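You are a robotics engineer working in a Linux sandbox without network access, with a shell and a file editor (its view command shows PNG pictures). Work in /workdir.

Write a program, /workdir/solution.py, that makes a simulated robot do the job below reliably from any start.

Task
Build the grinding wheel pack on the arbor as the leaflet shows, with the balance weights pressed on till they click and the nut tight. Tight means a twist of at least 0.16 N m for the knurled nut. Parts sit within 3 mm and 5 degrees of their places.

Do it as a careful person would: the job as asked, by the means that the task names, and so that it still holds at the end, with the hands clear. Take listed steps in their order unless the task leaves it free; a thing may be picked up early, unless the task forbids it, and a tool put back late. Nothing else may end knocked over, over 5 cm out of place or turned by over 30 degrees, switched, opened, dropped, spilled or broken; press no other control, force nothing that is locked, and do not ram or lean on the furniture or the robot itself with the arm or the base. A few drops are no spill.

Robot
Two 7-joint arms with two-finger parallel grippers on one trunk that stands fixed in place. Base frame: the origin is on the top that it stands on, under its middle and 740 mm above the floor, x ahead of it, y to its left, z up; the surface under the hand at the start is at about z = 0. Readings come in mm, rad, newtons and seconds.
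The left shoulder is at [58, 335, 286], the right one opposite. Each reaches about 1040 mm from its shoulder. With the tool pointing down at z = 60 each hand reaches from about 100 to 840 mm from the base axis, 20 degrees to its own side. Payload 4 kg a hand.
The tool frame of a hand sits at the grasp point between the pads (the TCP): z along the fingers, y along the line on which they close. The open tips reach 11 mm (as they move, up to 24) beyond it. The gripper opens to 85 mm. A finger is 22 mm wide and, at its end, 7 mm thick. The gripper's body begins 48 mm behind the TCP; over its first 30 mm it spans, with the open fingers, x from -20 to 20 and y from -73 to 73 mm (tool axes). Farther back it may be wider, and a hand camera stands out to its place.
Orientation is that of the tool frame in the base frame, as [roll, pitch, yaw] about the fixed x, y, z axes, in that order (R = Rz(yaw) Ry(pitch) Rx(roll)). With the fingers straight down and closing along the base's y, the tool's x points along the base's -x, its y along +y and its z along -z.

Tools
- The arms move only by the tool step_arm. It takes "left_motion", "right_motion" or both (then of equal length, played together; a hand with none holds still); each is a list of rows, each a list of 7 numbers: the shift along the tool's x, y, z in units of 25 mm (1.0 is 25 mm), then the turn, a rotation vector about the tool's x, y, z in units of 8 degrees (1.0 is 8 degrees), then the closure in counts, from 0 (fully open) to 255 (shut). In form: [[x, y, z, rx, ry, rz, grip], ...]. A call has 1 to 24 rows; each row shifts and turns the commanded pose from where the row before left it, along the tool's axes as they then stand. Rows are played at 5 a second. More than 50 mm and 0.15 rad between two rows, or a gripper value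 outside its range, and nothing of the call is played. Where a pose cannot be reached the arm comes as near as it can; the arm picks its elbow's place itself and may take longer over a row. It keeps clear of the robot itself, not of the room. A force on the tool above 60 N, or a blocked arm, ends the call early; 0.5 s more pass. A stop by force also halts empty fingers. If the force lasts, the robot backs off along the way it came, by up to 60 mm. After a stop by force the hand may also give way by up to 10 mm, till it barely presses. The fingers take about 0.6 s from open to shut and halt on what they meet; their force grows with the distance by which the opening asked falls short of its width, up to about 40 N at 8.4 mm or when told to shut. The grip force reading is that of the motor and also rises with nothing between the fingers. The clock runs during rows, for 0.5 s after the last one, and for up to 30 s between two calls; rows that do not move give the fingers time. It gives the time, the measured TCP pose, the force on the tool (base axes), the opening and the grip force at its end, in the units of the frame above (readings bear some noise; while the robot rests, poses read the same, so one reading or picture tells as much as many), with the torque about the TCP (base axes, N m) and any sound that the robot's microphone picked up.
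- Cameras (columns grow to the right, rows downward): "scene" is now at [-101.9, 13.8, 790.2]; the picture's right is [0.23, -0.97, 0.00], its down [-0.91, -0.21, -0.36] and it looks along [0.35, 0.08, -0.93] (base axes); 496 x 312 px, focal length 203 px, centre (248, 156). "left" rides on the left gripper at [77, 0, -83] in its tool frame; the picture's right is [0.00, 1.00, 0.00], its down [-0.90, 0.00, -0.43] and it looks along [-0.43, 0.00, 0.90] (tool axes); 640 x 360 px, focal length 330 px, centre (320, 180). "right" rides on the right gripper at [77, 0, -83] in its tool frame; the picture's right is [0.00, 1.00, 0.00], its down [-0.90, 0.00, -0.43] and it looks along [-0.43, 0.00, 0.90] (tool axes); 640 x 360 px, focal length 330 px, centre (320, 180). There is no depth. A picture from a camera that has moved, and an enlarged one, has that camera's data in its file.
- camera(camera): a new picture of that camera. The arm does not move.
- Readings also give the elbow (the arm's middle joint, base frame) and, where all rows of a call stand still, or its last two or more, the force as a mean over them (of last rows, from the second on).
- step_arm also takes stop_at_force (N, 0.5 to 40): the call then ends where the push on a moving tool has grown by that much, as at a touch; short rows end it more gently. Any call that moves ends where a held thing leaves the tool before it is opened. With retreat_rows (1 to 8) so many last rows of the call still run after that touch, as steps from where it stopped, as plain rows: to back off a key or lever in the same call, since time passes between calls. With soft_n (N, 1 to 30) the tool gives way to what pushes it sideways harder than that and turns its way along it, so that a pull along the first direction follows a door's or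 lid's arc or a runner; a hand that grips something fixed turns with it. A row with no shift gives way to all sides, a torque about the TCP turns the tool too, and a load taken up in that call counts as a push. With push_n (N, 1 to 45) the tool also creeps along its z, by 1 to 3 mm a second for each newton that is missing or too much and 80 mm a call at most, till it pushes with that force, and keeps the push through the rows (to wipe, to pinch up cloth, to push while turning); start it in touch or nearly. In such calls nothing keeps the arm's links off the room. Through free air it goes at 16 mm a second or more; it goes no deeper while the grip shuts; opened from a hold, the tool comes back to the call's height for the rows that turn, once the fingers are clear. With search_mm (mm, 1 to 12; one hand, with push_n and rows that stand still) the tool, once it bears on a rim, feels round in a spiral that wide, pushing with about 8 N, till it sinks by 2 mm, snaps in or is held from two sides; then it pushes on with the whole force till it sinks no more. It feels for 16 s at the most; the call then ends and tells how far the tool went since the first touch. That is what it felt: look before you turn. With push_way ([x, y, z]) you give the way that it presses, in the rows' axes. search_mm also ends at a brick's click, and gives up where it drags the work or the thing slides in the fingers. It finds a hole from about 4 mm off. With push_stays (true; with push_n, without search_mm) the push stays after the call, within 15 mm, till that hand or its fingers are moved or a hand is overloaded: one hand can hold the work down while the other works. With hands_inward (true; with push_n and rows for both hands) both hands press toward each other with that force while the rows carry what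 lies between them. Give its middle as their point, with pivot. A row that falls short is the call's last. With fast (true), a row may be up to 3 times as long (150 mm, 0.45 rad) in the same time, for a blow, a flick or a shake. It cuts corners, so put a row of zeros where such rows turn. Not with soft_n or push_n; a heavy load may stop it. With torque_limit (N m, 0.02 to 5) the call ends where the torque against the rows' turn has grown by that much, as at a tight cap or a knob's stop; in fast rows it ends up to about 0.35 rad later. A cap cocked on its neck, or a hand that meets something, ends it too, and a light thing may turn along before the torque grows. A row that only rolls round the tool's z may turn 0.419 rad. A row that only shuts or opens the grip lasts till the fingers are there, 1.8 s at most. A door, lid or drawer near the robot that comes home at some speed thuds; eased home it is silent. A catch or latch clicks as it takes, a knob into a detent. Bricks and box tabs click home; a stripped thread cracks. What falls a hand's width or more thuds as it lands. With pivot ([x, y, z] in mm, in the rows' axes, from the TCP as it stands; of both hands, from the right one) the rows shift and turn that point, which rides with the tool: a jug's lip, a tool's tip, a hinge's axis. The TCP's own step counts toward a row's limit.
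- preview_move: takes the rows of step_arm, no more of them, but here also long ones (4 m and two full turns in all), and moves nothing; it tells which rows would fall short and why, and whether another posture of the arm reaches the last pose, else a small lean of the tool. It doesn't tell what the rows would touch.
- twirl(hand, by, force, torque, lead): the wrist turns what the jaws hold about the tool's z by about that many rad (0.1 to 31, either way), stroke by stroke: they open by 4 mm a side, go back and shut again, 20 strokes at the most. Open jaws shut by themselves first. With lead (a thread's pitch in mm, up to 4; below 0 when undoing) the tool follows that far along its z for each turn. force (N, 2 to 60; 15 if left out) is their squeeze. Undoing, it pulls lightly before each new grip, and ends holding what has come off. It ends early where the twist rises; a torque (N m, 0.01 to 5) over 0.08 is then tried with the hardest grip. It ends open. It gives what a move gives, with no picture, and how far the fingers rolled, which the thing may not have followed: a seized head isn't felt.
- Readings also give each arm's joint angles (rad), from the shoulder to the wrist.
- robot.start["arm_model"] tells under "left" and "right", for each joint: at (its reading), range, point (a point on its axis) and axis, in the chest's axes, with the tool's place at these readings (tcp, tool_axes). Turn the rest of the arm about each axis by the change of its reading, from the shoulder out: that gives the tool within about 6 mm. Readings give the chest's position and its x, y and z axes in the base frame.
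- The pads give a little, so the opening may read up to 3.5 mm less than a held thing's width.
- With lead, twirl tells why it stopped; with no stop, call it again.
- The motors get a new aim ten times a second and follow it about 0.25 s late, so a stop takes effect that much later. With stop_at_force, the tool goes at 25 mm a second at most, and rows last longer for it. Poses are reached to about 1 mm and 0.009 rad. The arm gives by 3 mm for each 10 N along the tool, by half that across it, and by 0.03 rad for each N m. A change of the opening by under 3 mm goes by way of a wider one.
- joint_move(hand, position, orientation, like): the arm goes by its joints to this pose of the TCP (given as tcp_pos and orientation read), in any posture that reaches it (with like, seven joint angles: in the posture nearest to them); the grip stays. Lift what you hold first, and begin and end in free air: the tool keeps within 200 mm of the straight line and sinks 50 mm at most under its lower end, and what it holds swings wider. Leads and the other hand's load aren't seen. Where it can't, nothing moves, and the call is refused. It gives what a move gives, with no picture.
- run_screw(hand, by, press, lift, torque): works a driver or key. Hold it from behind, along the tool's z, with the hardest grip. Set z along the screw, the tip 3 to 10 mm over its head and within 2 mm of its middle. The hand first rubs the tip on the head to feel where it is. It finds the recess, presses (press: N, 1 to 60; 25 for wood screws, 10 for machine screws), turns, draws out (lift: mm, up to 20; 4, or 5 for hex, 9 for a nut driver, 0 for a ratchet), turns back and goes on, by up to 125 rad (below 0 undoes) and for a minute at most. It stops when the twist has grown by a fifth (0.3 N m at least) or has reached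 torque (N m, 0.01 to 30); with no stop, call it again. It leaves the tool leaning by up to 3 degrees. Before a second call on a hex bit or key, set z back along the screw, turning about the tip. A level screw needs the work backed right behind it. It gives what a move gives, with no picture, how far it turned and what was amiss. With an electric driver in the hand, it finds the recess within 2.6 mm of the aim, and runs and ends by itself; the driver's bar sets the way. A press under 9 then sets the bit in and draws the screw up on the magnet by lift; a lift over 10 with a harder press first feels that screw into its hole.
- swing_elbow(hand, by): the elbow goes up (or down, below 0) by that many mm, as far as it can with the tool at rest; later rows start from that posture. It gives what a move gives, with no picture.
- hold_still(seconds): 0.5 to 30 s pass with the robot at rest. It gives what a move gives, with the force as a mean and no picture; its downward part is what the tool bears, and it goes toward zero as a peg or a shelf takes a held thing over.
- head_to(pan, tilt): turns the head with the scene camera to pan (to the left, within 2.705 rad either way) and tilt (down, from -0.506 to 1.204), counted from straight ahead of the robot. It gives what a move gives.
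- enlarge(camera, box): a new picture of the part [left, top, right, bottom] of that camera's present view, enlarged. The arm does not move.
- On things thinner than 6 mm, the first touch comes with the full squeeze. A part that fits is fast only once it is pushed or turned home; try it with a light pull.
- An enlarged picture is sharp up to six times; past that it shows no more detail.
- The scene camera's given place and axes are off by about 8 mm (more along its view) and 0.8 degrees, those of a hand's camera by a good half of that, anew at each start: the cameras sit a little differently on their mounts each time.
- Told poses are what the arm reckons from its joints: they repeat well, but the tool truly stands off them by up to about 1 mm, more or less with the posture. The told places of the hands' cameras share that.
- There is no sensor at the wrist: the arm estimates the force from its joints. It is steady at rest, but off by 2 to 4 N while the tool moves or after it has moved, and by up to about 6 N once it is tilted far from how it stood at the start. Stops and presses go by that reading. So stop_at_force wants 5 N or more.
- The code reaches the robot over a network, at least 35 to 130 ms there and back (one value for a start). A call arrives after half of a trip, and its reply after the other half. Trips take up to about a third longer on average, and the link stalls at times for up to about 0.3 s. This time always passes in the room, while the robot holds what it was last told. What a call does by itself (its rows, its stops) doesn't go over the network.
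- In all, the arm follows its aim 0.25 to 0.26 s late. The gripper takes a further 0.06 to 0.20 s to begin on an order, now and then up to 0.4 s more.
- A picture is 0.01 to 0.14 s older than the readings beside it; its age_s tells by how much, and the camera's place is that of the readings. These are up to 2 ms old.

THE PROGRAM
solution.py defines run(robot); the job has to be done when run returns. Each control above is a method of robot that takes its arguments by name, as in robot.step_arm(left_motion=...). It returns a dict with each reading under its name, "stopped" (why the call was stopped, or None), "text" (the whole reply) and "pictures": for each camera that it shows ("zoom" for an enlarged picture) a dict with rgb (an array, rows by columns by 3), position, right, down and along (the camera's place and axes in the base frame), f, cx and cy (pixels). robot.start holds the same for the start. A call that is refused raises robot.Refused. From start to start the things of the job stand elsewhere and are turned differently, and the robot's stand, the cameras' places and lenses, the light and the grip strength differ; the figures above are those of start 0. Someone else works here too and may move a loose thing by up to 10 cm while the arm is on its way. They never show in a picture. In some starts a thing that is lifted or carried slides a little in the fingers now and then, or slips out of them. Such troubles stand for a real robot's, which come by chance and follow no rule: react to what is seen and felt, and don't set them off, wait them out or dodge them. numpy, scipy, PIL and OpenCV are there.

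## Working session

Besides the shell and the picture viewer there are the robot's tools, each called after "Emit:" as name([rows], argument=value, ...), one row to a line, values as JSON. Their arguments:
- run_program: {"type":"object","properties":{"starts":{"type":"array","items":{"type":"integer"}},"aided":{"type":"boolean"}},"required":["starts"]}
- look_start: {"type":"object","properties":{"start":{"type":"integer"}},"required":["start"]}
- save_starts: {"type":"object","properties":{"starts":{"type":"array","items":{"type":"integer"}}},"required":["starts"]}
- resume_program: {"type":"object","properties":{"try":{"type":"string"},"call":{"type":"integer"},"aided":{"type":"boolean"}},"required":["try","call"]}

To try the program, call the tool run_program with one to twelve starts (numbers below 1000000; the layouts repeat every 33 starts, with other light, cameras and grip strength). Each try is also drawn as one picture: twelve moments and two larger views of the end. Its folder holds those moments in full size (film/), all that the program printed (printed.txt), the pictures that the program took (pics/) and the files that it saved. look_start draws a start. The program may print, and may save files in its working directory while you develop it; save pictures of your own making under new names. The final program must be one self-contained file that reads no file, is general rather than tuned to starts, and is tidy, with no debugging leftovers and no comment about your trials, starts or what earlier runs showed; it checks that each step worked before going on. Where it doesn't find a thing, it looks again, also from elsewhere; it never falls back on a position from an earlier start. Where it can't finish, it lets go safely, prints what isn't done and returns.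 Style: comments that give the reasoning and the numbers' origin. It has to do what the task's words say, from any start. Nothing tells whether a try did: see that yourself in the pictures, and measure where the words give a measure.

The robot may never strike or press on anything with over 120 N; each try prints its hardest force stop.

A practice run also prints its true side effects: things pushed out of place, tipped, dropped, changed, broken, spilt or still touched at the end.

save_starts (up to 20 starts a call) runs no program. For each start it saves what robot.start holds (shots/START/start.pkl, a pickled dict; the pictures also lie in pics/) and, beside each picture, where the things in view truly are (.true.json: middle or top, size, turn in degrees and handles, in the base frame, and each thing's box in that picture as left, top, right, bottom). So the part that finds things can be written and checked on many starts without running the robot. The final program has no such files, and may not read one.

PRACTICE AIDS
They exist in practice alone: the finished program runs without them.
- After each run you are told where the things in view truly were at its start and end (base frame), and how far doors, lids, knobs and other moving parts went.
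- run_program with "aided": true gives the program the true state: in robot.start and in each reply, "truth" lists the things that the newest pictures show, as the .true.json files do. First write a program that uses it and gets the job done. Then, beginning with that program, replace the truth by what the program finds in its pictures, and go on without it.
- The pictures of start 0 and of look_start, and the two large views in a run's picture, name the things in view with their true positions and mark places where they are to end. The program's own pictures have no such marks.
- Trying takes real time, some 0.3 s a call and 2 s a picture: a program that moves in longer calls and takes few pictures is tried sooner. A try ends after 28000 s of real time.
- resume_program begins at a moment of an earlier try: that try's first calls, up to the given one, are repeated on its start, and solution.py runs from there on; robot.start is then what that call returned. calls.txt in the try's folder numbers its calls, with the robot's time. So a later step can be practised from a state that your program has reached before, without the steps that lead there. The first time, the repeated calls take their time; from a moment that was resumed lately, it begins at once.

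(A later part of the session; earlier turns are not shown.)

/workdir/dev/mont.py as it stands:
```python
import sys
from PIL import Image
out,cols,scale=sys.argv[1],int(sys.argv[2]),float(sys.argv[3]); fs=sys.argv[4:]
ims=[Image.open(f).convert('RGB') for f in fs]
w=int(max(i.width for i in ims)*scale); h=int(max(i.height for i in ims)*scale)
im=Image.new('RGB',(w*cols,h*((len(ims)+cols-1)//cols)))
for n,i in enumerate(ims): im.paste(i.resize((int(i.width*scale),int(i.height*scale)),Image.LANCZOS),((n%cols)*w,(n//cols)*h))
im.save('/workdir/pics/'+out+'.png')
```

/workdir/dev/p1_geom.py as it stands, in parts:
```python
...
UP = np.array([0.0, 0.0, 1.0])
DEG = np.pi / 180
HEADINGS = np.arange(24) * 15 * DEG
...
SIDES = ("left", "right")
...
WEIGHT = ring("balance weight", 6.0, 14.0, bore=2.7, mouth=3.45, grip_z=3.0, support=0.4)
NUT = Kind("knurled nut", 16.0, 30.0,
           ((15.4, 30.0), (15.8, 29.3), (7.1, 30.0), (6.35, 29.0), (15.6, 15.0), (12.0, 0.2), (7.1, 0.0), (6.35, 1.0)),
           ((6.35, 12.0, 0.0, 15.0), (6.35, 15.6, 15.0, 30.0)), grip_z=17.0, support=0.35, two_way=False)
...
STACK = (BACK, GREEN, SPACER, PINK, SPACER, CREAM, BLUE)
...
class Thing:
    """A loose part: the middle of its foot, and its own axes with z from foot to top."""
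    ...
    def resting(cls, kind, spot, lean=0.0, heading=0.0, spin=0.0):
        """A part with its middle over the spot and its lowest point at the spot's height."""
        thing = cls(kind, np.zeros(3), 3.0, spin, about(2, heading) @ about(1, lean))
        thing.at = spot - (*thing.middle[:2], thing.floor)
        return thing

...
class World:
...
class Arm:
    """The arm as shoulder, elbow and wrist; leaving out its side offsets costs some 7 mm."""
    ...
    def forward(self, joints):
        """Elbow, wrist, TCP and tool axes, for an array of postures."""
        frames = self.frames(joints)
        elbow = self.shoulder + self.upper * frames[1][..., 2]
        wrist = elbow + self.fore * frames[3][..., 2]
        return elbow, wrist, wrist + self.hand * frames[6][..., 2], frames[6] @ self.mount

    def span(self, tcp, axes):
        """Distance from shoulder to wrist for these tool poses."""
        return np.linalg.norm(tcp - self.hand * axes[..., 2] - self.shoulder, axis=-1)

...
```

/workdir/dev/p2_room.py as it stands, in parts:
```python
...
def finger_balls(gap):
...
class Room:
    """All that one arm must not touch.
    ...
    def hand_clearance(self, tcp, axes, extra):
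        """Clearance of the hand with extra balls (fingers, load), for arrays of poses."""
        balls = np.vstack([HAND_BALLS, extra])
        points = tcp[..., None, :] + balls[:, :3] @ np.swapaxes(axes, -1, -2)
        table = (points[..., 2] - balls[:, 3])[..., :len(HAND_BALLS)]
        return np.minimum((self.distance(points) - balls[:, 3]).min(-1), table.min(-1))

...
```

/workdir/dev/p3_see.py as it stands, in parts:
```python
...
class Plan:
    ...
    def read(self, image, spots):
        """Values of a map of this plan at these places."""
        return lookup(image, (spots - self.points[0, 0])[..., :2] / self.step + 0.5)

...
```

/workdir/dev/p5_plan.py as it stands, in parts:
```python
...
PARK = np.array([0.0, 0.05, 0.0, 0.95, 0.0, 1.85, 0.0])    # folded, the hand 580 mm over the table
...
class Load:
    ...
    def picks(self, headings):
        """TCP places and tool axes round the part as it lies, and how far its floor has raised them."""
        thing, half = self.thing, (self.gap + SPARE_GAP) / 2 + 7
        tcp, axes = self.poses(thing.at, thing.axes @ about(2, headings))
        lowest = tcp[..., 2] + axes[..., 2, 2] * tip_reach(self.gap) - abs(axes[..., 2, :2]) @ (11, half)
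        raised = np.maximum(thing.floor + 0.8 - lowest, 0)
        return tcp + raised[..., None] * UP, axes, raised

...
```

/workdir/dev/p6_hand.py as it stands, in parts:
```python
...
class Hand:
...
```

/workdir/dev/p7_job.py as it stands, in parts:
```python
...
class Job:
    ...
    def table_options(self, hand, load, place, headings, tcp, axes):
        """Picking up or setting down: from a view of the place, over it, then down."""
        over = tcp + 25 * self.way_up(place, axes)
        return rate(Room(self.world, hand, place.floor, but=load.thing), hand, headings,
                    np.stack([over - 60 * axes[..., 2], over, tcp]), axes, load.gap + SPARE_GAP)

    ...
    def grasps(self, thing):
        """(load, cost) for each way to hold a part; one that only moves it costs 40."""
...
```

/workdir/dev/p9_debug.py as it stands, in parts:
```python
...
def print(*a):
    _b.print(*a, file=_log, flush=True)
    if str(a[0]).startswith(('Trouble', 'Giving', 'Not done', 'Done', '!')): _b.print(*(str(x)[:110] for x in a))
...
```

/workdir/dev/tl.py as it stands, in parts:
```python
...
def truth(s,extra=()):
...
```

Emit:
run_program(starts=[9,14,19])

```text
start 9: the program ran to its end; ended at 329 s after 296 calls; force stops 0; side effects: none; picture: runs/026_start9/film.png
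truly, at the start (base frame, mm): back flange middle [134.0, -266.0, 5.0], turned -174.0 degrees; abrasive wheel middle [270.0, -18.0, 7.0], turned -42.0 degrees; spacer ring middle [183.0, 2.0, 5.0], turned 25.0 degrees; abrasive wheel middle [383.0, -102.0, 7.0], turned -52.0 degrees; spacer ring middle [178.0, -92.0, 5.0], turned -178.0 degrees; abrasive wheel middle [90.0, -62.0, 7.0], turned -173.0 degrees; balance flange middle [409.0, -199.0, 9.0], turned 177.0 degrees; knurled nut middle [261.0, 109.0, 15.0], turned 22.0 degrees; leaflet middle [572.0, -45.0, 133.0], turned -88.0 degrees
truly, at the end (base frame, mm): abrasive wheel middle [280.0, -130.0, 58.0], turned -11.0 degrees; abrasive wheel middle [280.0, -130.0, 80.0], turned -37.0 degrees; abrasive wheel middle [280.0, -130.0, 102.0], turned -82.0 degrees; balance flange middle [280.0, -130.0, 117.0], turned 150.0 degrees; balance weight middle [292.0, -110.0, 125.0], turned 150.0 degrees; balance weight middle [368.0, 9.0, 6.0], turned 59.0 degrees; balance weight middle [316.0, -193.0, 6.0], turned 116.0 degrees; knurled nut middle [261.0, 109.0, 15.0], turned 22.0 degrees
Trouble: the cream wheel slipped out of the fingers.
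! dropped balance weight at [293. -80. 180.] share 1.00
Trouble: the balance weight slipped out of the fingers.
! dropped balance weight at [ 329. -131.  164.] share 0.88
Trouble: the balance weight slipped out of the fingers.
Giving up: no hand can get at the balance weight.
Not done: press on a balance weight; press on a balance weight; put on the knurled nut; tighten the knurled nu

start 14: the program ran to its end; ended at 345 s after 287 calls; force stops 0; side effects: none; picture: runs/026_start14/film.png
truly, at the start (base frame, mm): back flange middle [135.0, 48.0, 5.0], turned 117.0 degrees; abrasive wheel middle [348.0, -148.0, 7.0], turned -37.0 degrees; spacer ring middle [170.0, -55.0, 5.0], turned 14.0 degrees; abrasive wheel middle [39.0, 124.0, 7.0], turned -100.0 degrees; spacer ring middle [141.0, -131.0, 5.0], turned -141.0 degrees; abrasive wheel middle [263.0, 144.0, 7.0], turned 28.0 degrees; balance flange middle [177.0, -352.0, 9.0], turned -55.0 degrees; balance weight middle [270.0, -300.0, 7.0], turned -158.0 degrees; knurled nut middle [305.0, -26.0, 15.0], turned 124.0 degrees; leaflet middle [538.0, -259.0, 133.0], turned -87.0 degrees
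truly, at the end (base frame, mm): back flange middle [230.0, -180.0, 47.0], turned 177.0 degrees; abrasive wheel middle [230.0, -180.0, 58.0], turned -67.0 degrees; abrasive wheel middle [230.0, -180.0, 80.0], turned -144.0 degrees; abrasive wheel middle [230.0, -180.0, 102.0], turned 73.0 degrees; balance flange middle [230.0, -180.0, 117.0], turned 31.0 degrees; balance weight middle [242.0, -200.0, 125.0], turned 69.0 degrees; balance weight middle [308.0, -214.0, 6.0], turned -94.0 degrees; balance weight middle [207.0, -181.0, 125.0], turned -163.0 degrees; knurled nut middle [305.0, -26.0, 15.0], turned 124.0 degrees
! dropped balance weight at [ 282. -330.  112.] share 0.17
Trouble: the balance weight slipped out of the fingers.
! dropped balance weight at [ 283. -201.  166.] share 0.61
Trouble: the balance weight slipped out of the fingers.
Giving up: no hand can get at the balance weight.
Not done: press on a balance weight; put on the knurled nut; tighten the knurled nut.

start 19: the program ran to its end; ended at 399 s after 326 calls; force stops 0; side effects: none; picture: runs/026_start19/film.png
truly, at the start (base frame, mm): back flange middle [246.0, -313.0, 5.0], turned 130.0 degrees; abrasive wheel middle [283.0, 40.0, 7.0], turned 84.0 degrees; spacer ring middle [182.0, -180.0, 5.0], turned 145.0 degrees; abrasive wheel middle [275.0, 210.0, 7.0], turned -57.0 degrees; spacer ring middle [303.0, -202.0, 5.0], turned 57.0 degrees; abrasive wheel middle [138.0, 56.0, 7.0], turned 148.0 degrees; balance flange middle [355.0, -291.0, 9.0], turned 99.0 degrees; balance weight middle [407.0, -128.0, 7.0], turned 0.0 degrees; knurled nut middle [279.0, 317.0, 15.0], turned -26.0 degrees; leaflet middle [583.0, -146.0, 133.0], turned -80.0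 degrees
truly, at the end (base frame, mm): abrasive wheel middle [280.0, -80.0, 58.0], turned 68.0 degrees; abrasive wheel middle [280.0, -80.0, 80.0], turned 18.0 degrees; abrasive wheel middle [280.0, -80.0, 102.0], turned 102.0 degrees; balance flange middle [280.0, -80.0, 117.0], turned 151.0 degrees; balance weight middle [139.0, -39.0, 7.0], turned -166.0 degrees; balance weight middle [168.0, -90.0, 6.0], turned 79.0 degrees; balance weight middle [361.0, -9.0, 6.0], turned -26.0 degrees; knurled nut middle [279.0, 317.0, 15.0], turned -26.0 degrees
Trouble: the back flange slipped out of the fingers.
! dropped balance weight at [ 376. -125.  143.] share 0.39
Trouble: the balance weight slipped out of the fingers.
! dropped balance weight at [ 220. -139.  158.] share 0.58
Trouble: the balance weight slipped out of the fingers.
Giving up: no hand can get at the balance weight.
Not done: press on a balance weight; press on a balance weight; press on a balance weight; put on the knurled
```

```bash
cd /workdir; for s in 9 14 19; do echo "== $s"; sed -n '/! dropped/,$p' runs/026_start$s/log.txt | grep -v "^  #\|^   fit" | cut -c1-210 | head -24; done
```

```text
== 9
! dropped balance weight at [293. -80. 180.] share 1.00
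Trouble: the balance weight slipped out of the fingers.
   pose062 sup 0.43 n 138 balance weight mid [ 463.52 -223.76    7.63] floor 0.0 lean 75 head 22 spin -0 from [ 459.94 -216.19    7.  ] reach 10
   pose063 sup 0.51 n 106 balance weight mid [ 569.35 -308.45    6.45] floor 0.0 lean 86 head -126 spin -0 from [ 565.59 -308.2     7.  ] reach 10
   pose064 sup 0.52 n 132 balance weight mid [ 293.69 -123.96    7.  ] floor -0.0 lean 0 head 0 spin -0 from [307.39 -93.37  19.  ] reach 27
   pose065 sup 0.53 n 125 balance weight mid [ 244.2  -116.79    6.01] floor -0.0 lean 90 head 135 spin 0 from [252.99 -93.22  19.  ] reach 27
   pose066 sup 0.69 n 124 balance weight mid [ 321.63 -166.87    6.89] floor -0.0 lean 82 head -20 spin 0 from [ 307.2  -163.77   19.  ] reach 27
   pose067 sup 0.52 n 108 balance weight mid [ 278.26 -151.32   20.47] floor 14.2 lean 88 head -100 spin 0 from [ 252.8  -163.62   19.  ] reach 27
   pose068 sup 0.71 n 111 balance weight mid [ 281.81 -128.73  122.55] floor 115.8 lean 83 head 58 spin 0 from [ 280.1 -128.5  125. ] reach 27
   scan left [ 280.1 -128.5   -0. ] [('balance w', 215, -259, 3.0), ('balance w', 214, -430, 3.0), ('knurled n', 265, 108, 8.0)]
   plan left balance weight mid [ 214.02 -429.77    7.  ] floor 0.0 lean 0 head 0 spin 0 tilt 35 cost 6.2 phi 240 rest None 
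   pose069 sup 0.91 n 136 balance weight mid [ 214.98 -430.99    7.  ] floor 0.0 lean 0 head 0 spin 0 from [ 215.25 -431.22    7.  ] reach 6
   plan left balance weight mid [ 214.98 -430.99    7.  ] floor 0.0 lean 0 head 0 spin 0 tilt 35 cost 1.0 phi 240 rest None ready
! dropped balance weight at [ 329. -131.  164.] share 0.88
Trouble: the balance weight slipped out of the fingers.
   pose072 sup 0.78 n 116 balance weight mid [ 318.94 -192.93    6.41] floor 0.0 lean 87 head -155 spin -0 from [ 320.2 -192.3    7. ] reach 10
   pose073 sup 0.13 n 107 balance weight mid [51.4  -5.02  6.23] floor 0.0 lean 88 head -18 spin -0 from [62.32 -7.88  7.  ] reach 10
   pose074 sup 0.15 n 112 balance weight mid [53.74  8.46  6.87] floor -0.0 lean 82 head -161 spin 0 from [62.11  7.03  7.  ] reach 10
   pose075 sup 0.05 n 58 balance weight mid [ 37.49 -31.94   7.  ] floor 0.0 lean 0 head 0 spin -0 from [ 41.19 -25.87   7.  ] reach 10
   pose076 sup 0.56 n 124 balance weight mid [273.81 -84.71  24.42] floor 17.8 lean 85 head 83 spin -0 from [307.39 -93.37  19.  ] reach 27
   pose077 sup 0.60 n 118 balance weight mid [ 317.93 -189.74   18.34] floor 11.4 lean 82 head -90 spin 1 from [ 307.2  -163.77   19.  ] reach 27
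   pose078 sup 0.60 n 124 balance weight mid [261.3  -84.2   22.94] floor 16.1 lean 83 head 96 spin 0 from [252.99 -93.22  19.  ] reach 27
   pose079 sup 0.61 n 120 balance weight mid [ 261.1  -174.45   23.8 ] floor 17.0 lean 83 head -93 spin -0 from [ 252.8  -163.62   19.  ] reach 27
   pose080 sup 0.57 n 104 balance weight mid [ 282.96 -128.43  123.37] floor 117.2 lean 89 head -138 spin -0 from [ 280.1 -128.5  125. ] reach 27
== 14
! dropped balance weight at [ 282. -330.  112.] share 0.17
Trouble: the balance weight slipped out of the fingers.
   scan left [ 230.15 -178.99   -0.  ] [('knurled n', 305, -25, 12.0), ('balance w', 229, -277, 3.0), ('balance w', 270, -299, 3.0), ('balance w', 304, -291, 8.0)]
   plan left balance weight mid [ 269.88 -298.95    7.  ] floor 0.0 lean 0 head 0 spin 0 tilt 25 cost 8.7 phi 210 rest None 
   pose063 sup 0.86 n 122 balance weight mid [ 270.73 -299.6     7.  ] floor 0.0 lean 0 head 0 spin 0 from [ 270.75 -299.95    7.  ] reach 6
   plan left balance weight mid [ 270.73 -299.6     7.  ] floor 0.0 lean 0 head 0 spin 0 tilt 35 cost 3.1 phi 210 rest None ready
! dropped balance weight at [ 283. -201.  166.] share 0.61
Trouble: the balance weight slipped out of the fingers.
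   pose066 sup 0.79 n 120 balance weight mid [ 309.74 -212.52    6.44] floor -0.0 lean 86 head -4 spin 0 from [ 310.1  -212.66    7.  ] reach 10
   scan left [ 230.15 -178.99   -0.  ] [('knurled n', 305, -25, 12.0), ('balance w', 229, -277, 3.0), ('balance w', 304, -290, 3.0), ('balance w', 310, -213, 3.0)]
   plan left balance weight mid [ 304.09 -290.15    7.  ] floor 0.0 lean 0 head 0 spin 0 tilt 35 cost 6.9 phi 225 rest None 
   pose067 sup 0.89 n 121 balance weight mid [ 304.1  -290.68    7.  ] floor 0.0 lean 0 head 0 spin -0 from [ 304.09 -290.15    7.  ] reach 6
   plan left balance weight mid [ 304.1  -290.68    7.  ] floor 0.0 lean 0 head 0 spin -0 tilt 35 cost 1.8 phi 225 rest None ready
Next: press on a balance weight.
   plan left balance weight mid [ 227.94 -278.01    7.  ] floor 0.0 lean 0 head 0 spin 0 tilt 0 cost 9.6 phi 225 rest None 
   pose073 sup 0.94 n 122 balance weight mid [ 228.41 -277.38    7.  ] floor 0.0 lean 0 head 0 spin 0 from [ 228.71 -277.19    7.  ] reach 6
   plan left balance weight mid [ 228.41 -277.38    7.  ] floor 0.0 lean 0 head 0 spin 0 tilt 0 cost 4.2 phi 225 rest None ready
Next: press on a balance weight.
Giving up: no hand can get at the balance weight.
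Not done: press on a balance weight; put on the knurled nut; tighten the knurled nut.
== 19
! dropped balance weight at [ 376. -125.  143.] share 0.39
Trouble: the balance weight slipped out of the fingers.
   pose065 sup 0.85 n 110 balance weight mid [360.99  -8.96   6.06] floor 0.0 lean 90 head 64 spin -0 from [362.52  -9.27   7.  ] reach 10
   scan right [279.53 -80.75   0.  ] [('knurled n', 278, 317, 3.0), ('balance w', 139, -40, 3.0), ('balance w', 200, -91, 3.0), ('balance w', 361, -9, 3.0)]
   plan right balance weight mid [360.99  -8.96   6.06] floor 0.0 lean 90 head 64 spin -0 tilt 55 cost 3.6 phi 0 rest 0.0 
   pose066 sup 0.56 n 106 balance weight mid [363.93  -5.8    6.17] floor 0.0 lean 89 head -80 spin -0 from [367.34   4.57   7.  ] reach 6
   plan right balance weight mid [363.93  -5.8    6.17] floor 0.0 lean 89 head -80 spin -0 tilt -125 cost 2.9 phi 180 rest 180 
   pose067 sup 0.57 n 106 balance weight mid [358.13  -4.91   7.  ] floor 0.0 lean 0 head 0 spin -0 from [362.08   7.6    7.  ] reach 6
   plan right balance weight mid [358.13  -4.91   7.  ] floor 0.0 lean 0 head 0 spin -0 tilt 0 cost 8.1 phi 0 rest None 
   pose068 sup 0.64 n 111 balance weight mid [362.03 -10.43   6.4 ] floor -0.0 lean 87 head -104 spin 0 from [358.13  -4.91   7.  ] reach 5
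   plan right balance weight mid [362.03 -10.43   6.4 ] floor -0.0 lean 87 head -104 spin 0 tilt -125 cost 3.7 phi 180 rest 180 
   pose069 sup 0.73 n 110 balance weight mid [361.37  -5.31   6.13] floor 0.0 lean 89 head -120 spin -0 from [365.58   6.11   7.  ] reach 6
   plan right balance weight mid [361.37  -5.31   6.13] floor 0.0 lean 89 head -120 spin -0 tilt -125 cost 3.3 phi 180 rest 180 
   pose070 sup 0.69 n 106 balance weight mid [363.98  -5.94   6.2 ] floor 0.0 lean 88 head -81 spin 0 from [368.19   4.41   7.  ] reach 6
   plan right balance weight mid [363.98  -5.94   6.2 ] floor 0.0 lean 88 head -81 spin 0 tilt -125 cost 2.9 phi 180 rest 180 
   pose071 sup 0.72 n 106 balance weight mid [359.42  -5.35   6.19] floor 0.0 lean 88 head -161 spin 0 from [361.27   6.55   7.  ] reach 6
   plan left balance weight mid [138.91 -39.56   7.  ] floor 0.0 lean 0 head 0 spin 0 tilt 35 cost 8.7 phi 225 rest None 
   pose072 sup 0.96 n 136 balance weight mid [139.8  -39.03   7.  ] floor 0.0 lean 0 head 0 spin 0 from [138.91 -39.56   7.  ] reach 6
   plan left balance weight mid [ 202.05 -102.03    7.  ] floor 0.0 lean 0 head 0 spin 0 tilt 25 cost 10.6 phi 30 rest None 
   pose073 sup 0.83 n 126 balance weight mid [ 201.49 -102.44    7.  ] floor 0.0 lean 0 head 0 spin 0 from [ 201.17 -101.93    7.  ] reach 6
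   plan left balance weight mid [ 201.49 -102.44    7.  ] floor 0.0 lean 0 head 0 spin 0 tilt 25 cost 5.2 phi 30 rest None ready
! dropped balance weight at [ 220. -139.  158.] share 0.58
Trouble: the balance weight slipped out of the fingers.
   scan left [279.53 -80.75   0.  ] [('knurled n', 278, 317, 3.0), ('balance w', 227, -79, 3.0), ('balance w', 359, -5, 2.0), ('balance w', 138, -39, 3.0)]
```

```bash
cd /workdir; python3 dev/mont.py m 3 0.7 runs/026_start19/fit06{5,6,7,8}.jpg runs/026_start14/fit066.jpg runs/026_start9/fit0{72,66,68,77}.jpg
```

```text
(no output)
```

View /workdir/pics/m.png

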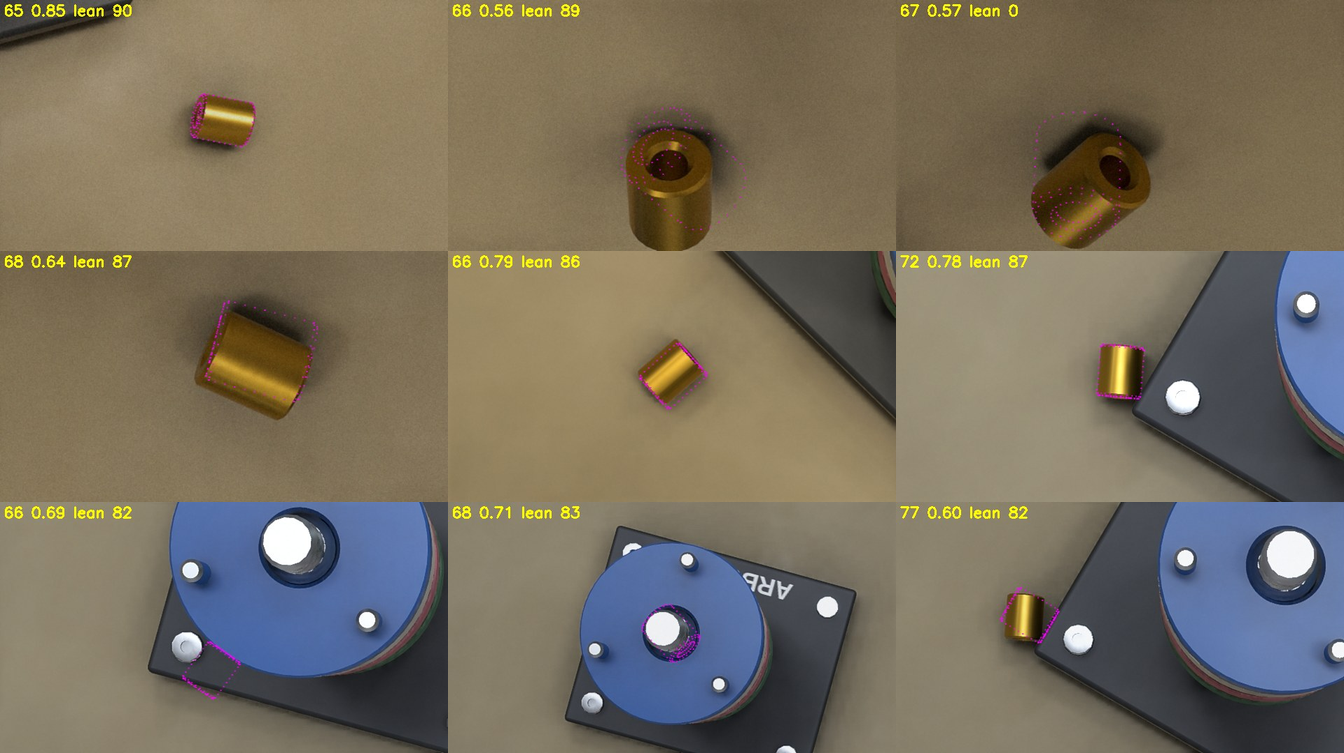

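```bash
cd /workdir; cat > dev/off.py <<'EOF'
import pickle
exec(open('/workdir/dev/tl.py').read())
class FakeLink:
    def __init__(s,st): s.state=dict(st)
def offline(start,arbor,front=None):
    st=pickle.load(open(f'/workdir/shots/{start%33}/start.pkl','rb'))
    link=FakeLink(st); hs=[]
    for side in SIDES:
        h=Hand.__new__(Hand); h.link,h.side=link,side; h.arm=Arm(st['arm_model'][side],st['chest position']); h.home=PARK*h.arm.sign; h.refused=[]; h.load=None
        _,_,tcp,ax=h.arm.forward(h.home); link.state[side+'_tcp_pos']=tcp; link.state[side+'_joint angles']=h.home; link.state[side+'_orientation']=Rotation.from_matrix(ax).as_euler('xyz'); hs.append(h)
    hs[0].other,hs[1].other=hs[1],hs[0]
    job=Job.__new__(Job); job.link,job.hands=link,hs; job.ghosts=[]; job.lost={}
    things,leaf=truth(start)
    front=front if front is not None else round((leaf[2]+np.pi)/(np.pi/2))*np.pi/2
    job.world=World(np.array([*arbor[:2],0.]),0.0,front,leaf,[],list(STACK),front,2)
    return job,things
EOF
cat > dev/t24.py <<'EOF'
exec(open('/workdir/dev/off.py').read())
job,things=offline(14,(230,-179),31*DEG)
print(job.world.leaflet)
t=Thing.resting(WEIGHT,np.array([309.7,-212.5,0]),86*DEG,-4*DEG); job.world.loose=[t,Thing(NUT,np.array([305,-25,0.]))]
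for hand in job.hands:
  for load,extra in job.grasps(t):
    tcp,axes,raised=load.picks(HEADINGS)
    room=Room(job.world,hand,0,t)
    for i in (0,12):
        if axes[i,2,2]>0: continue
        over=tcp[i]+25*UP; P=np.stack([over-60*axes[i,:,2],over,tcp[i]])
        o=job.table_options(hand,load,t,HEADINGS,tcp,axes)
        print(hand.side,round(np.arctan2(load.axes[2,0],-load.axes[2,2])/DEG),i,axes[i,:,2],'raised %.1f'%raised[i],room.hand_clearance(P,axes[i],finger_balls(26)),hand.arm.span(P,axes[i]),o.cost[i])
EOF
python3 dev/t24.py; cat dev/arbors.json | cut -c1-600
```

```text
(538.0, -259.0, np.float64(0.05235987755982989))
left 55 0 [-0.51  0.04 -0.86] raised 0.0 [ 3.88  4.72 -7.78] [720.94 696.09 695.38] inf
left -35 12 [-0.78  0.05 -0.63] raised 0.0 [-61.72 -40.52 -53.02] [787.76 754.67 756.44] inf
left 145 0 [ 0.86 -0.06 -0.52] raised 0.0 [-16.  -33.7 -33.7] [528.   529.64 533.91] inf
left -125 12 [ 0.63 -0.04 -0.78] raised 0.0 [-16.   -34.74 -42.  ] [527.94 529.59 529.9 ] inf
left 90 0 [ 0.07 -0.   -1.  ] raised 0.1 [ 32.57   5.42 -14.82] [599.57 591.05 588.48] inf
left -90 12 [ 0.07 -0.   -1.  ] raised 0.1 [ 32.57  -5.96 -24.81] [599.57 591.05 588.48] inf
right 55 0 [-0.51  0.04 -0.86] raised 0.0 [ 3.88  4.72 -7.78] [469.8  433.99 432.84] inf
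right -35 12 [-0.78  0.05 -0.63] raised 0.0 [-61.72 -40.52 -53.02] [558.84 515.32 517.91] inf
right 145 0 [ 0.86 -0.06 -0.52] raised 0.0 [-16.  -33.7 -33.7] [170.29 161.23 174.77] inf
right -125 12 [ 0.63 -0.04 -0.78] raised 0.0 [-16.   -34.74 -42.  ] [144.64 138.51 139.69] inf
right 90 0 [ 0.07 -0.   -1.  ] raised 0.1 [ 32.57   5.42 -14.82] [285.44 266.37 260.62] inf
right -90 12 [ 0.07 -0.   -1.  ] raised 0.1 [ 32.57  -5.96 -24.81] [285.44 266.37 260.62] inf
{"0": [252.0, -78.0, 90], "1": [600.0, 26.0, 0], "2": [488.0, -14.0, 0], "3": [488.0, -22.0, 0], "4": [276.0, -90.0, 90], "5": [272.0, -274.0, 90], "6": [484.0, -6.0, 0], "7": [576.0, -2.0, 0], "8": [472.0, -38.0, 0], "9": [268.0, -126.0, 90], "10": [776.0, -150.0, 0], "11": [460.0, -26.0, 0], "12": [592.0, -26.0, 0], "13": [456.0, -38.0, 0], "14": [220.0, -182.0, 90], "15": [588.0, -22.0, 0], "16": [744.0, -74.0, 90], "17": [468.0, -18.0, 0], "18": [796.0, 58.0, 0], "19": [288.0, -90.0, 90], "20": [292.0, -178.0, 90], "21": [524.0, 42.0, 0], "22": [284.0, -70.0, 90], "23": [588.0, -14.0, 0], 
```

```bash
cd /workdir && ls dev && wc -l dev/p*.py && cat dev/p1_geom.py
```

```text
arbors.json
big.py
cal0r.npy
drop.py
e1.py
e2.py
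e3.py
e4.py
e5.py
ed.py
lib0.py
loose_rows.pkl
mk.sh
mkdrop.sh
mkx.py
mont.py
off.py
p1_geom.py
p2_room.py
p3_see.py
p4_find.py
p5_plan.py
p6_hand.py
p7_job.py
p9_debug.py
resume_lib.py
t10.py
t11.py
t12.py
t13.py
t14.py
t15.py
t16.py
t17.py
t18.py
t19.py
t2.py
t20.py
t21.py
t22.py
t23.py
t24.py
t3.py
t4.py
t5.py
t6.py
t7.py
t8.py
t9.py
tl.py
v1
vis0.py
x1.py
x2.py
x3.py
x4.py
x4show.py
x5.py
  306 dev/p1_geom.py
   96 dev/p2_room.py
  216 dev/p3_see.py
  250 dev/p4_find.py
  163 dev/p5_plan.py
  175 dev/p6_hand.py
  595 dev/p7_job.py
   62 dev/p9_debug.py
 1863 total
"""Builds the grinding wheel pack on the arbor as its leaflet shows.

Both arms are parked and the head camera maps the table.  Each part is then fetched by
the arm and grasp that a clearance model likes best, measured in the fingers, lined up
with its place in the same picture, lowered by touch and checked.

Lengths are in mm, angles in rad, forces in N; places are in the base frame unless
a name says "tool".
"""
from collections import Counter
from contextlib import suppress
from dataclasses import dataclass, field, replace
from functools import partial
from itertools import chain, islice, product

import cv2
import numpy as np
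from scipy import ndimage
from scipy.spatial.transform import Rotation

UP = np.array([0.0, 0.0, 1.0])
DEG = np.pi / 180
HEADINGS = np.arange(24) * 15 * DEG
THIRDS = np.arange(3) * 120 * DEG
STILL = 1e-6    # the give of a freedom that a fit is not to use
SIDES = ("left", "right")


class Trouble(Exception):
    """A step went wrong in a way that another attempt may mend."""


class GiveUp(Exception):
    """The job can't be taken any further."""


# ---------------------------------------------------------------------------------------
# The things of the job.  Sizes are measured in enlarged hand camera pictures.
# ---------------------------------------------------------------------------------------

@dataclass(frozen=True)
class Kind:
    """A turned shape; z counts from its foot."""
    name: str
    radius: float
    height: float
    edges: tuple        # (radius, z) of the circles that show as edges
    solids: tuple       # (inner radius, outer radius, z from, z to), to tell what hides what
    grip_z: float = 1.5     # the fingertips end this far above the foot
    support: float = 0.5    # the least share of its edges that a fit has to find
    two_way: bool = True    # both ends are alike
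    pins: bool = False

    def __repr__(self):
        return self.name


def ring(name, radius, height, bore=8.25, mouth=9.05, label=(), **more):
    """A ring whose bore widens to the mouth and whose rims are chamfered by 0.45 mm."""
    face = [(radius - 0.45, 0.0), (radius, 0.55), (mouth, 0.0), (bore, 0.8)] + [(r, 0.0) for r in label]
    return Kind(name, radius, height, tuple(face + [(r, height - z) for r, z in face]),
                ((bore, radius, 0.0, height),), **more)


BACK = ring("back flange", 22.0, 9.0)
SPACER = ring("spacer ring", 18.0, 9.0)
GREEN, PINK, CREAM = (ring(colour + " wheel", 29.15, 13.0, mouth=9.35, label=[20.15])
                      for colour in ("green", "pink", "cream"))
BLUE = ring("balance flange", 29.05, 10.0, two_way=False, pins=True)
WEIGHT = ring("balance weight", 6.0, 14.0, bore=2.7, mouth=3.45, grip_z=3.0, support=0.4)
NUT = Kind("knurled nut", 16.0, 30.0,
           ((15.4, 30.0), (15.8, 29.3), (7.1, 30.0), (6.35, 29.0), (15.6, 15.0), (12.0, 0.2), (7.1, 0.0), (6.35, 1.0)),
           ((6.35, 12.0, 0.0, 15.0), (6.35, 15.6, 15.0, 30.0)), grip_z=17.0, support=0.35, two_way=False)

# Steps 2 to 8 of the leaflet, from the bottom up; step 9 is the weights, step 10 the nut.
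STACK = (BACK, GREEN, SPACER, PINK, SPACER, CREAM, BLUE)

PLATE = (90.0, 110.0, 12.0)             # x points to its lettered long side
COLLAR_Z, TIP_Z = 42.0, 132.0
ARBOR = Kind("arbor", 26.0, TIP_Z,
             ((5.0, TIP_Z), (8.0, 115.7), (13.7, COLLAR_Z), (14.0, 32.0), (26.0, 25.0), (26.0, 12.0)),
             ((0.0, 26.0, 12.0, 26.0), (0.0, 14.0, 28.0, COLLAR_Z),
              (0.0, 8.0, COLLAR_Z, 115.7), (0.0, 5.6, 115.7, TIP_Z - 1.0)))
SCREW = Kind("plate screw", 4.3, 2.0, ((4.3, 1.0),), ((0.0, 4.3, 0.0, 1.5),))
SCREWS = np.array([(x, y, PLATE[2]) for x in (-34, 34) for y in (-44, 44)])
PIN = Kind("pin", 2.5, 8.0, ((1.7, 8.0), (2.5, 7.2)), ((0.0, 2.5, 0.0, 8.0),))
PIN_CIRCLE = 23.0                       # the three pins stand 120 degrees apart on this radius
LEAFLET = (420.0, 193.0, 265.0)         # width, depth and height of the tent-shaped card


@dataclass(eq=False)
class Thing:
    """A loose part: the middle of its foot, and its own axes with z from foot to top."""
    kind: Kind
    at: np.ndarray
    doubt: float = 12.0                 # how far its place may be off
    spin: float = 0.0                   # the balance flange only: heading of a pin in its own axes
    axes: np.ndarray = field(default_factory=partial(np.eye, 3))

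    @classmethod
    def resting(cls, kind, spot, lean=0.0, heading=0.0, spin=0.0):
        """A part with its middle over the spot and its lowest point at the spot's height."""
        thing = cls(kind, np.zeros(3), 3.0, spin, about(2, heading) @ about(1, lean))
        thing.at = spot - (*thing.middle[:2], thing.floor)
        return thing

    hull = property(lambda self: self.at + rims(self.pieces()) @ self.axes.T)
    middle = property(lambda self: self.at + self.axes[:, 2] * self.kind.height / 2)
    reach = property(lambda self: np.linalg.norm((self.hull - self.middle)[:, :2], axis=1).max())
    floor = property(lambda self: self.hull[:, 2].min())
    top = property(lambda self: self.hull[:, 2].max())
    lean = property(lambda self: np.arccos(self.axes[2, 2].clip(-1, 1)))

    def overlaps(self, other, margin):
        apart = np.linalg.norm((self.middle - other.middle)[:2])
        return apart < self.kind.radius + other.kind.radius + margin

    def pieces(self):
        """Its shape as (kind, offset from the foot) pieces."""
        pins = PIN_CIRCLE * level(self.spin + THIRDS) + BLUE.height * UP if self.kind.pins else ()
        return [(self.kind, np.zeros(3))] + [(PIN, pin) for pin in pins]

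    def spin_in(self, axes):
        """The heading of its pin in other axes."""
        return heading_of(self.axes @ level(self.spin) @ axes)


@dataclass
class World:
    arbor: np.ndarray = None            # foot of the arbor's axis
    doubt: float = 30.0                 # how far that may be off
    front: float = 0.0                  # heading of the plate's lettered long side
    leaflet: tuple = None               # x, y and the heading from its face to its back
    loose: list = field(default_factory=list)
    built: list = field(default_factory=list)   # discs on the arbor, from the bottom up
    pin_angle: float = None             # heading of pin 0, once the balance flange is on
    weights: int = 0                    # how many pins bear their weight
    nut_z: float = None                 # height of the nut's foot, once it is on the thread
    tight: bool = False

    @property
    def stack_top(self):
        return COLLAR_Z + sum(kind.height for kind in self.built)

    def leaflet_distance(self, points):
        """The card's face leans back by 30 degrees; all behind it counts as card."""
        x, y, heading = self.leaflet
        width, depth, height = LEAFLET
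        behind, beside, z = np.moveaxis((points - (x, y, 0)) @ about(2, heading), -1, 0)
        face = z * np.sin(30 * DEG) - (behind + depth / 2) * np.cos(30 * DEG)
        return np.hypot((abs(beside) - width / 2).clip(0), np.maximum(face, z - height).clip(0))

    def hulls(self):
        """Point sets that enclose all that is known to stand on the table."""
        width, depth, height = LEAFLET
        tent = [(x * depth / 2, y * width / 2, height * (x == 0)) for x in (-1, 0, 1) for y in (-1, 1)]
        plate = np.array(list(product((-0.5, 0.5), (-0.5, 0.5), (0, 1)))) * PLATE
        return [(*self.leaflet[:2], 0) + tent @ about(2, self.leaflet[2]).T,
                self.arbor + plate @ about(2, self.front).T, self.arbor + rims(self.pack()[:1] + self.pack()[5:]),
                *(thing.hull for thing in self.loose)]

    def missing(self, kind):
        """How many parts of a kind are neither on the arbor nor known to lie about."""
        wanted = STACK[len(self.built):] + (WEIGHT,) * (3 - self.weights) + (NUT,) * (self.nut_z is None)
        return wanted.count(kind) - sum(thing.kind is kind for thing in self.loose)

    def pin(self, number):
        """The foot of a pin, from the arbor's foot."""
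        return PIN_CIRCLE * level(self.pin_angle + THIRDS[number]) + self.stack_top * UP

    def pack(self):
        """The arbor and what is on it, as (kind, offset from the arbor's foot) pieces."""
        feet = COLLAR_Z + np.cumsum([0] + [kind.height for kind in self.built])
        pieces = [(ARBOR, np.zeros(3))] + [(SCREW, about(2, self.front) @ screw) for screw in SCREWS]
        pieces += [(kind, z * UP) for kind, z in zip(self.built, feet)]
        if BLUE in self.built:
            pieces += [(WEIGHT if n < self.weights else PIN, self.pin(n)) for n in range(3)]
        return pieces if self.nut_z is None else pieces + [(NUT, self.nut_z * UP)]


# ---------------------------------------------------------------------------------------
# Geometry
# ---------------------------------------------------------------------------------------

def unit(v):
    return v / np.linalg.norm(v, axis=-1, keepdims=True)


def wrap(angle, period=2 * np.pi):
    return (angle + period / 2) % period - period / 2


def level(heading):
    """The level unit vector(s) of that heading."""
    return np.stack([np.cos(heading), np.sin(heading), np.zeros_like(heading)], -1)


def heading_of(vector):
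    return np.arctan2(vector[1], vector[0])


def rims(pieces):
    """Points on the rims of (kind, offset) pieces."""
    circle = level(HEADINGS)
    return np.vstack([offset + outer * circle + z * UP
                      for kind, offset in pieces for _, outer, *ends in kind.solids for z in ends])


def turn(vector):
    return Rotation.from_rotvec(vector).as_matrix()


def about(axis, angle):
    """Turn matrices about the y (1) or z (2) axis, for an array of angles."""
    i, j = (axis + 1) % 3, (axis + 2) % 3
    m = np.zeros(np.shape(angle) + (3, 3))
    m[..., axis, axis] = 1
    m[..., i, i] = m[..., j, j] = np.cos(angle)
    m[..., j, i] = np.sin(angle)
    m[..., i, j] = -np.sin(angle)
    return m


def tool_axes(heading, tilt):
    """Fingers down but leaning by tilt toward heading, closing level, the camera on top."""
    return about(2, heading) @ about(1, -np.asarray(tilt)) @ np.diag([1.0, -1.0, -1.0])


def tip_reach(gap):
    """How far the fingertips stand beyond the TCP.

    The pads ride on 57 mm links, which gives the data sheet's 11 mm open and 24 mm shut.
    """
    return np.sqrt(57.15 ** 2 - (gap / 2 - 5.8) ** 2) - 33.5


def split_zyz(m):
    """Both sets of z-y-z angles of the turn matrices m, stacked on a new first axis."""
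    first = np.arctan2(m[..., 1, 2], m[..., 0, 2])
    second = np.arccos(np.clip(m[..., 2, 2], -1, 1))
    third = np.arctan2(m[..., 2, 1], -m[..., 2, 0])
    return wrap(np.stack([np.stack([first, second, third], -1),
                          np.stack([first + np.pi, -second, third + np.pi], -1)]))


class Arm:
    """The arm as shoulder, elbow and wrist; leaving out its side offsets costs some 7 mm."""

    def __init__(self, model, chest):
        # Undo the present joint angles: the arm then points straight up.
        rot, shift, axes, points = np.eye(3), np.array(chest, float), [], []
        for axis, point, angle in zip(model["axis"], model["point"], model["at"]):
            axes.append(rot @ axis)
            points.append(rot @ point + shift)
            back = turn(-angle * unit(np.array(axis)))
            shift = shift + rot @ (point - back @ point)
            rot = rot @ back
        self.sign = np.sign([axis[2 - i % 2] for i, axis in enumerate(axes)])
        self.shoulder = np.array([*points[0][:2], points[1][2]])
        self.upper = points[3][2] - points[1][2]
        self.fore = points[5][2] - points[3][2]
        self.hand = (rot @ model["tcp"] + shift)[2] - points[5][2]
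        self.mount = np.round(rot @ np.array(model["tool_axes"]).T)
        self.low, self.high = np.array(model["range"]).T

    def frames(self, joints):
        """The frame behind each joint, for an array of postures."""
        angles, rot, frames = np.asarray(joints) * self.sign, np.eye(3), []
        for i in range(7):
            rot = rot @ about(2 - i % 2, angles[..., i])
            frames.append(rot)
        return frames

    def forward(self, joints):
        """Elbow, wrist, TCP and tool axes, for an array of postures."""
        frames = self.frames(joints)
        elbow = self.shoulder + self.upper * frames[1][..., 2]
        wrist = elbow + self.fore * frames[3][..., 2]
        return elbow, wrist, wrist + self.hand * frames[6][..., 2], frames[6] @ self.mount

    def span(self, tcp, axes):
        """Distance from shoulder to wrist for these tool poses."""
        return np.linalg.norm(tcp - self.hand * axes[..., 2] - self.shoulder, axis=-1)

    def inverse(self, tcp, axes, swivel):
        """The four postures (first axis) for tool poses with the elbow swivelled from up."""
        reach = tcp - self.hand * axes[..., 2] - self.shoulder
        span = np.linalg.norm(reach, axis=-1, keepdims=True)
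        way = reach / span
        span = np.clip(span, abs(self.upper - self.fore) + 1, self.upper + self.fore - 0.1)
        top = unit(UP - way * way[..., 2:])
        out = (np.cos(swivel)[..., None] * top + np.sin(swivel)[..., None] * np.cross(way, top))
        along = (span ** 2 + self.upper ** 2 - self.fore ** 2) / (2 * span)
        elbow = way * along + out * np.sqrt(self.upper ** 2 - along ** 2)
        upper, fore = unit(elbow), unit(way * span - elbow)
        hinge = unit(np.cross(upper, fore))
        bend = np.arccos(np.clip((upper * fore).sum(-1), -1, 1))
        frame = np.stack([np.cross(hinge, upper), hinge, upper], -1)
        first = split_zyz(frame)
        last = split_zyz(np.swapaxes(frame @ about(1, bend), -1, -2) @ axes @ self.mount.T)
        return np.stack([np.concatenate([a, bend[..., None], b], -1)
                         for a in first for b in last]) * self.sign

    def slack(self, joints):
        """The least room that a roll or pitch joint has left; span() covers the elbow."""
        return np.delete(np.minimum(joints - self.low, self.high - joints), 3, -1).min(-1)
```

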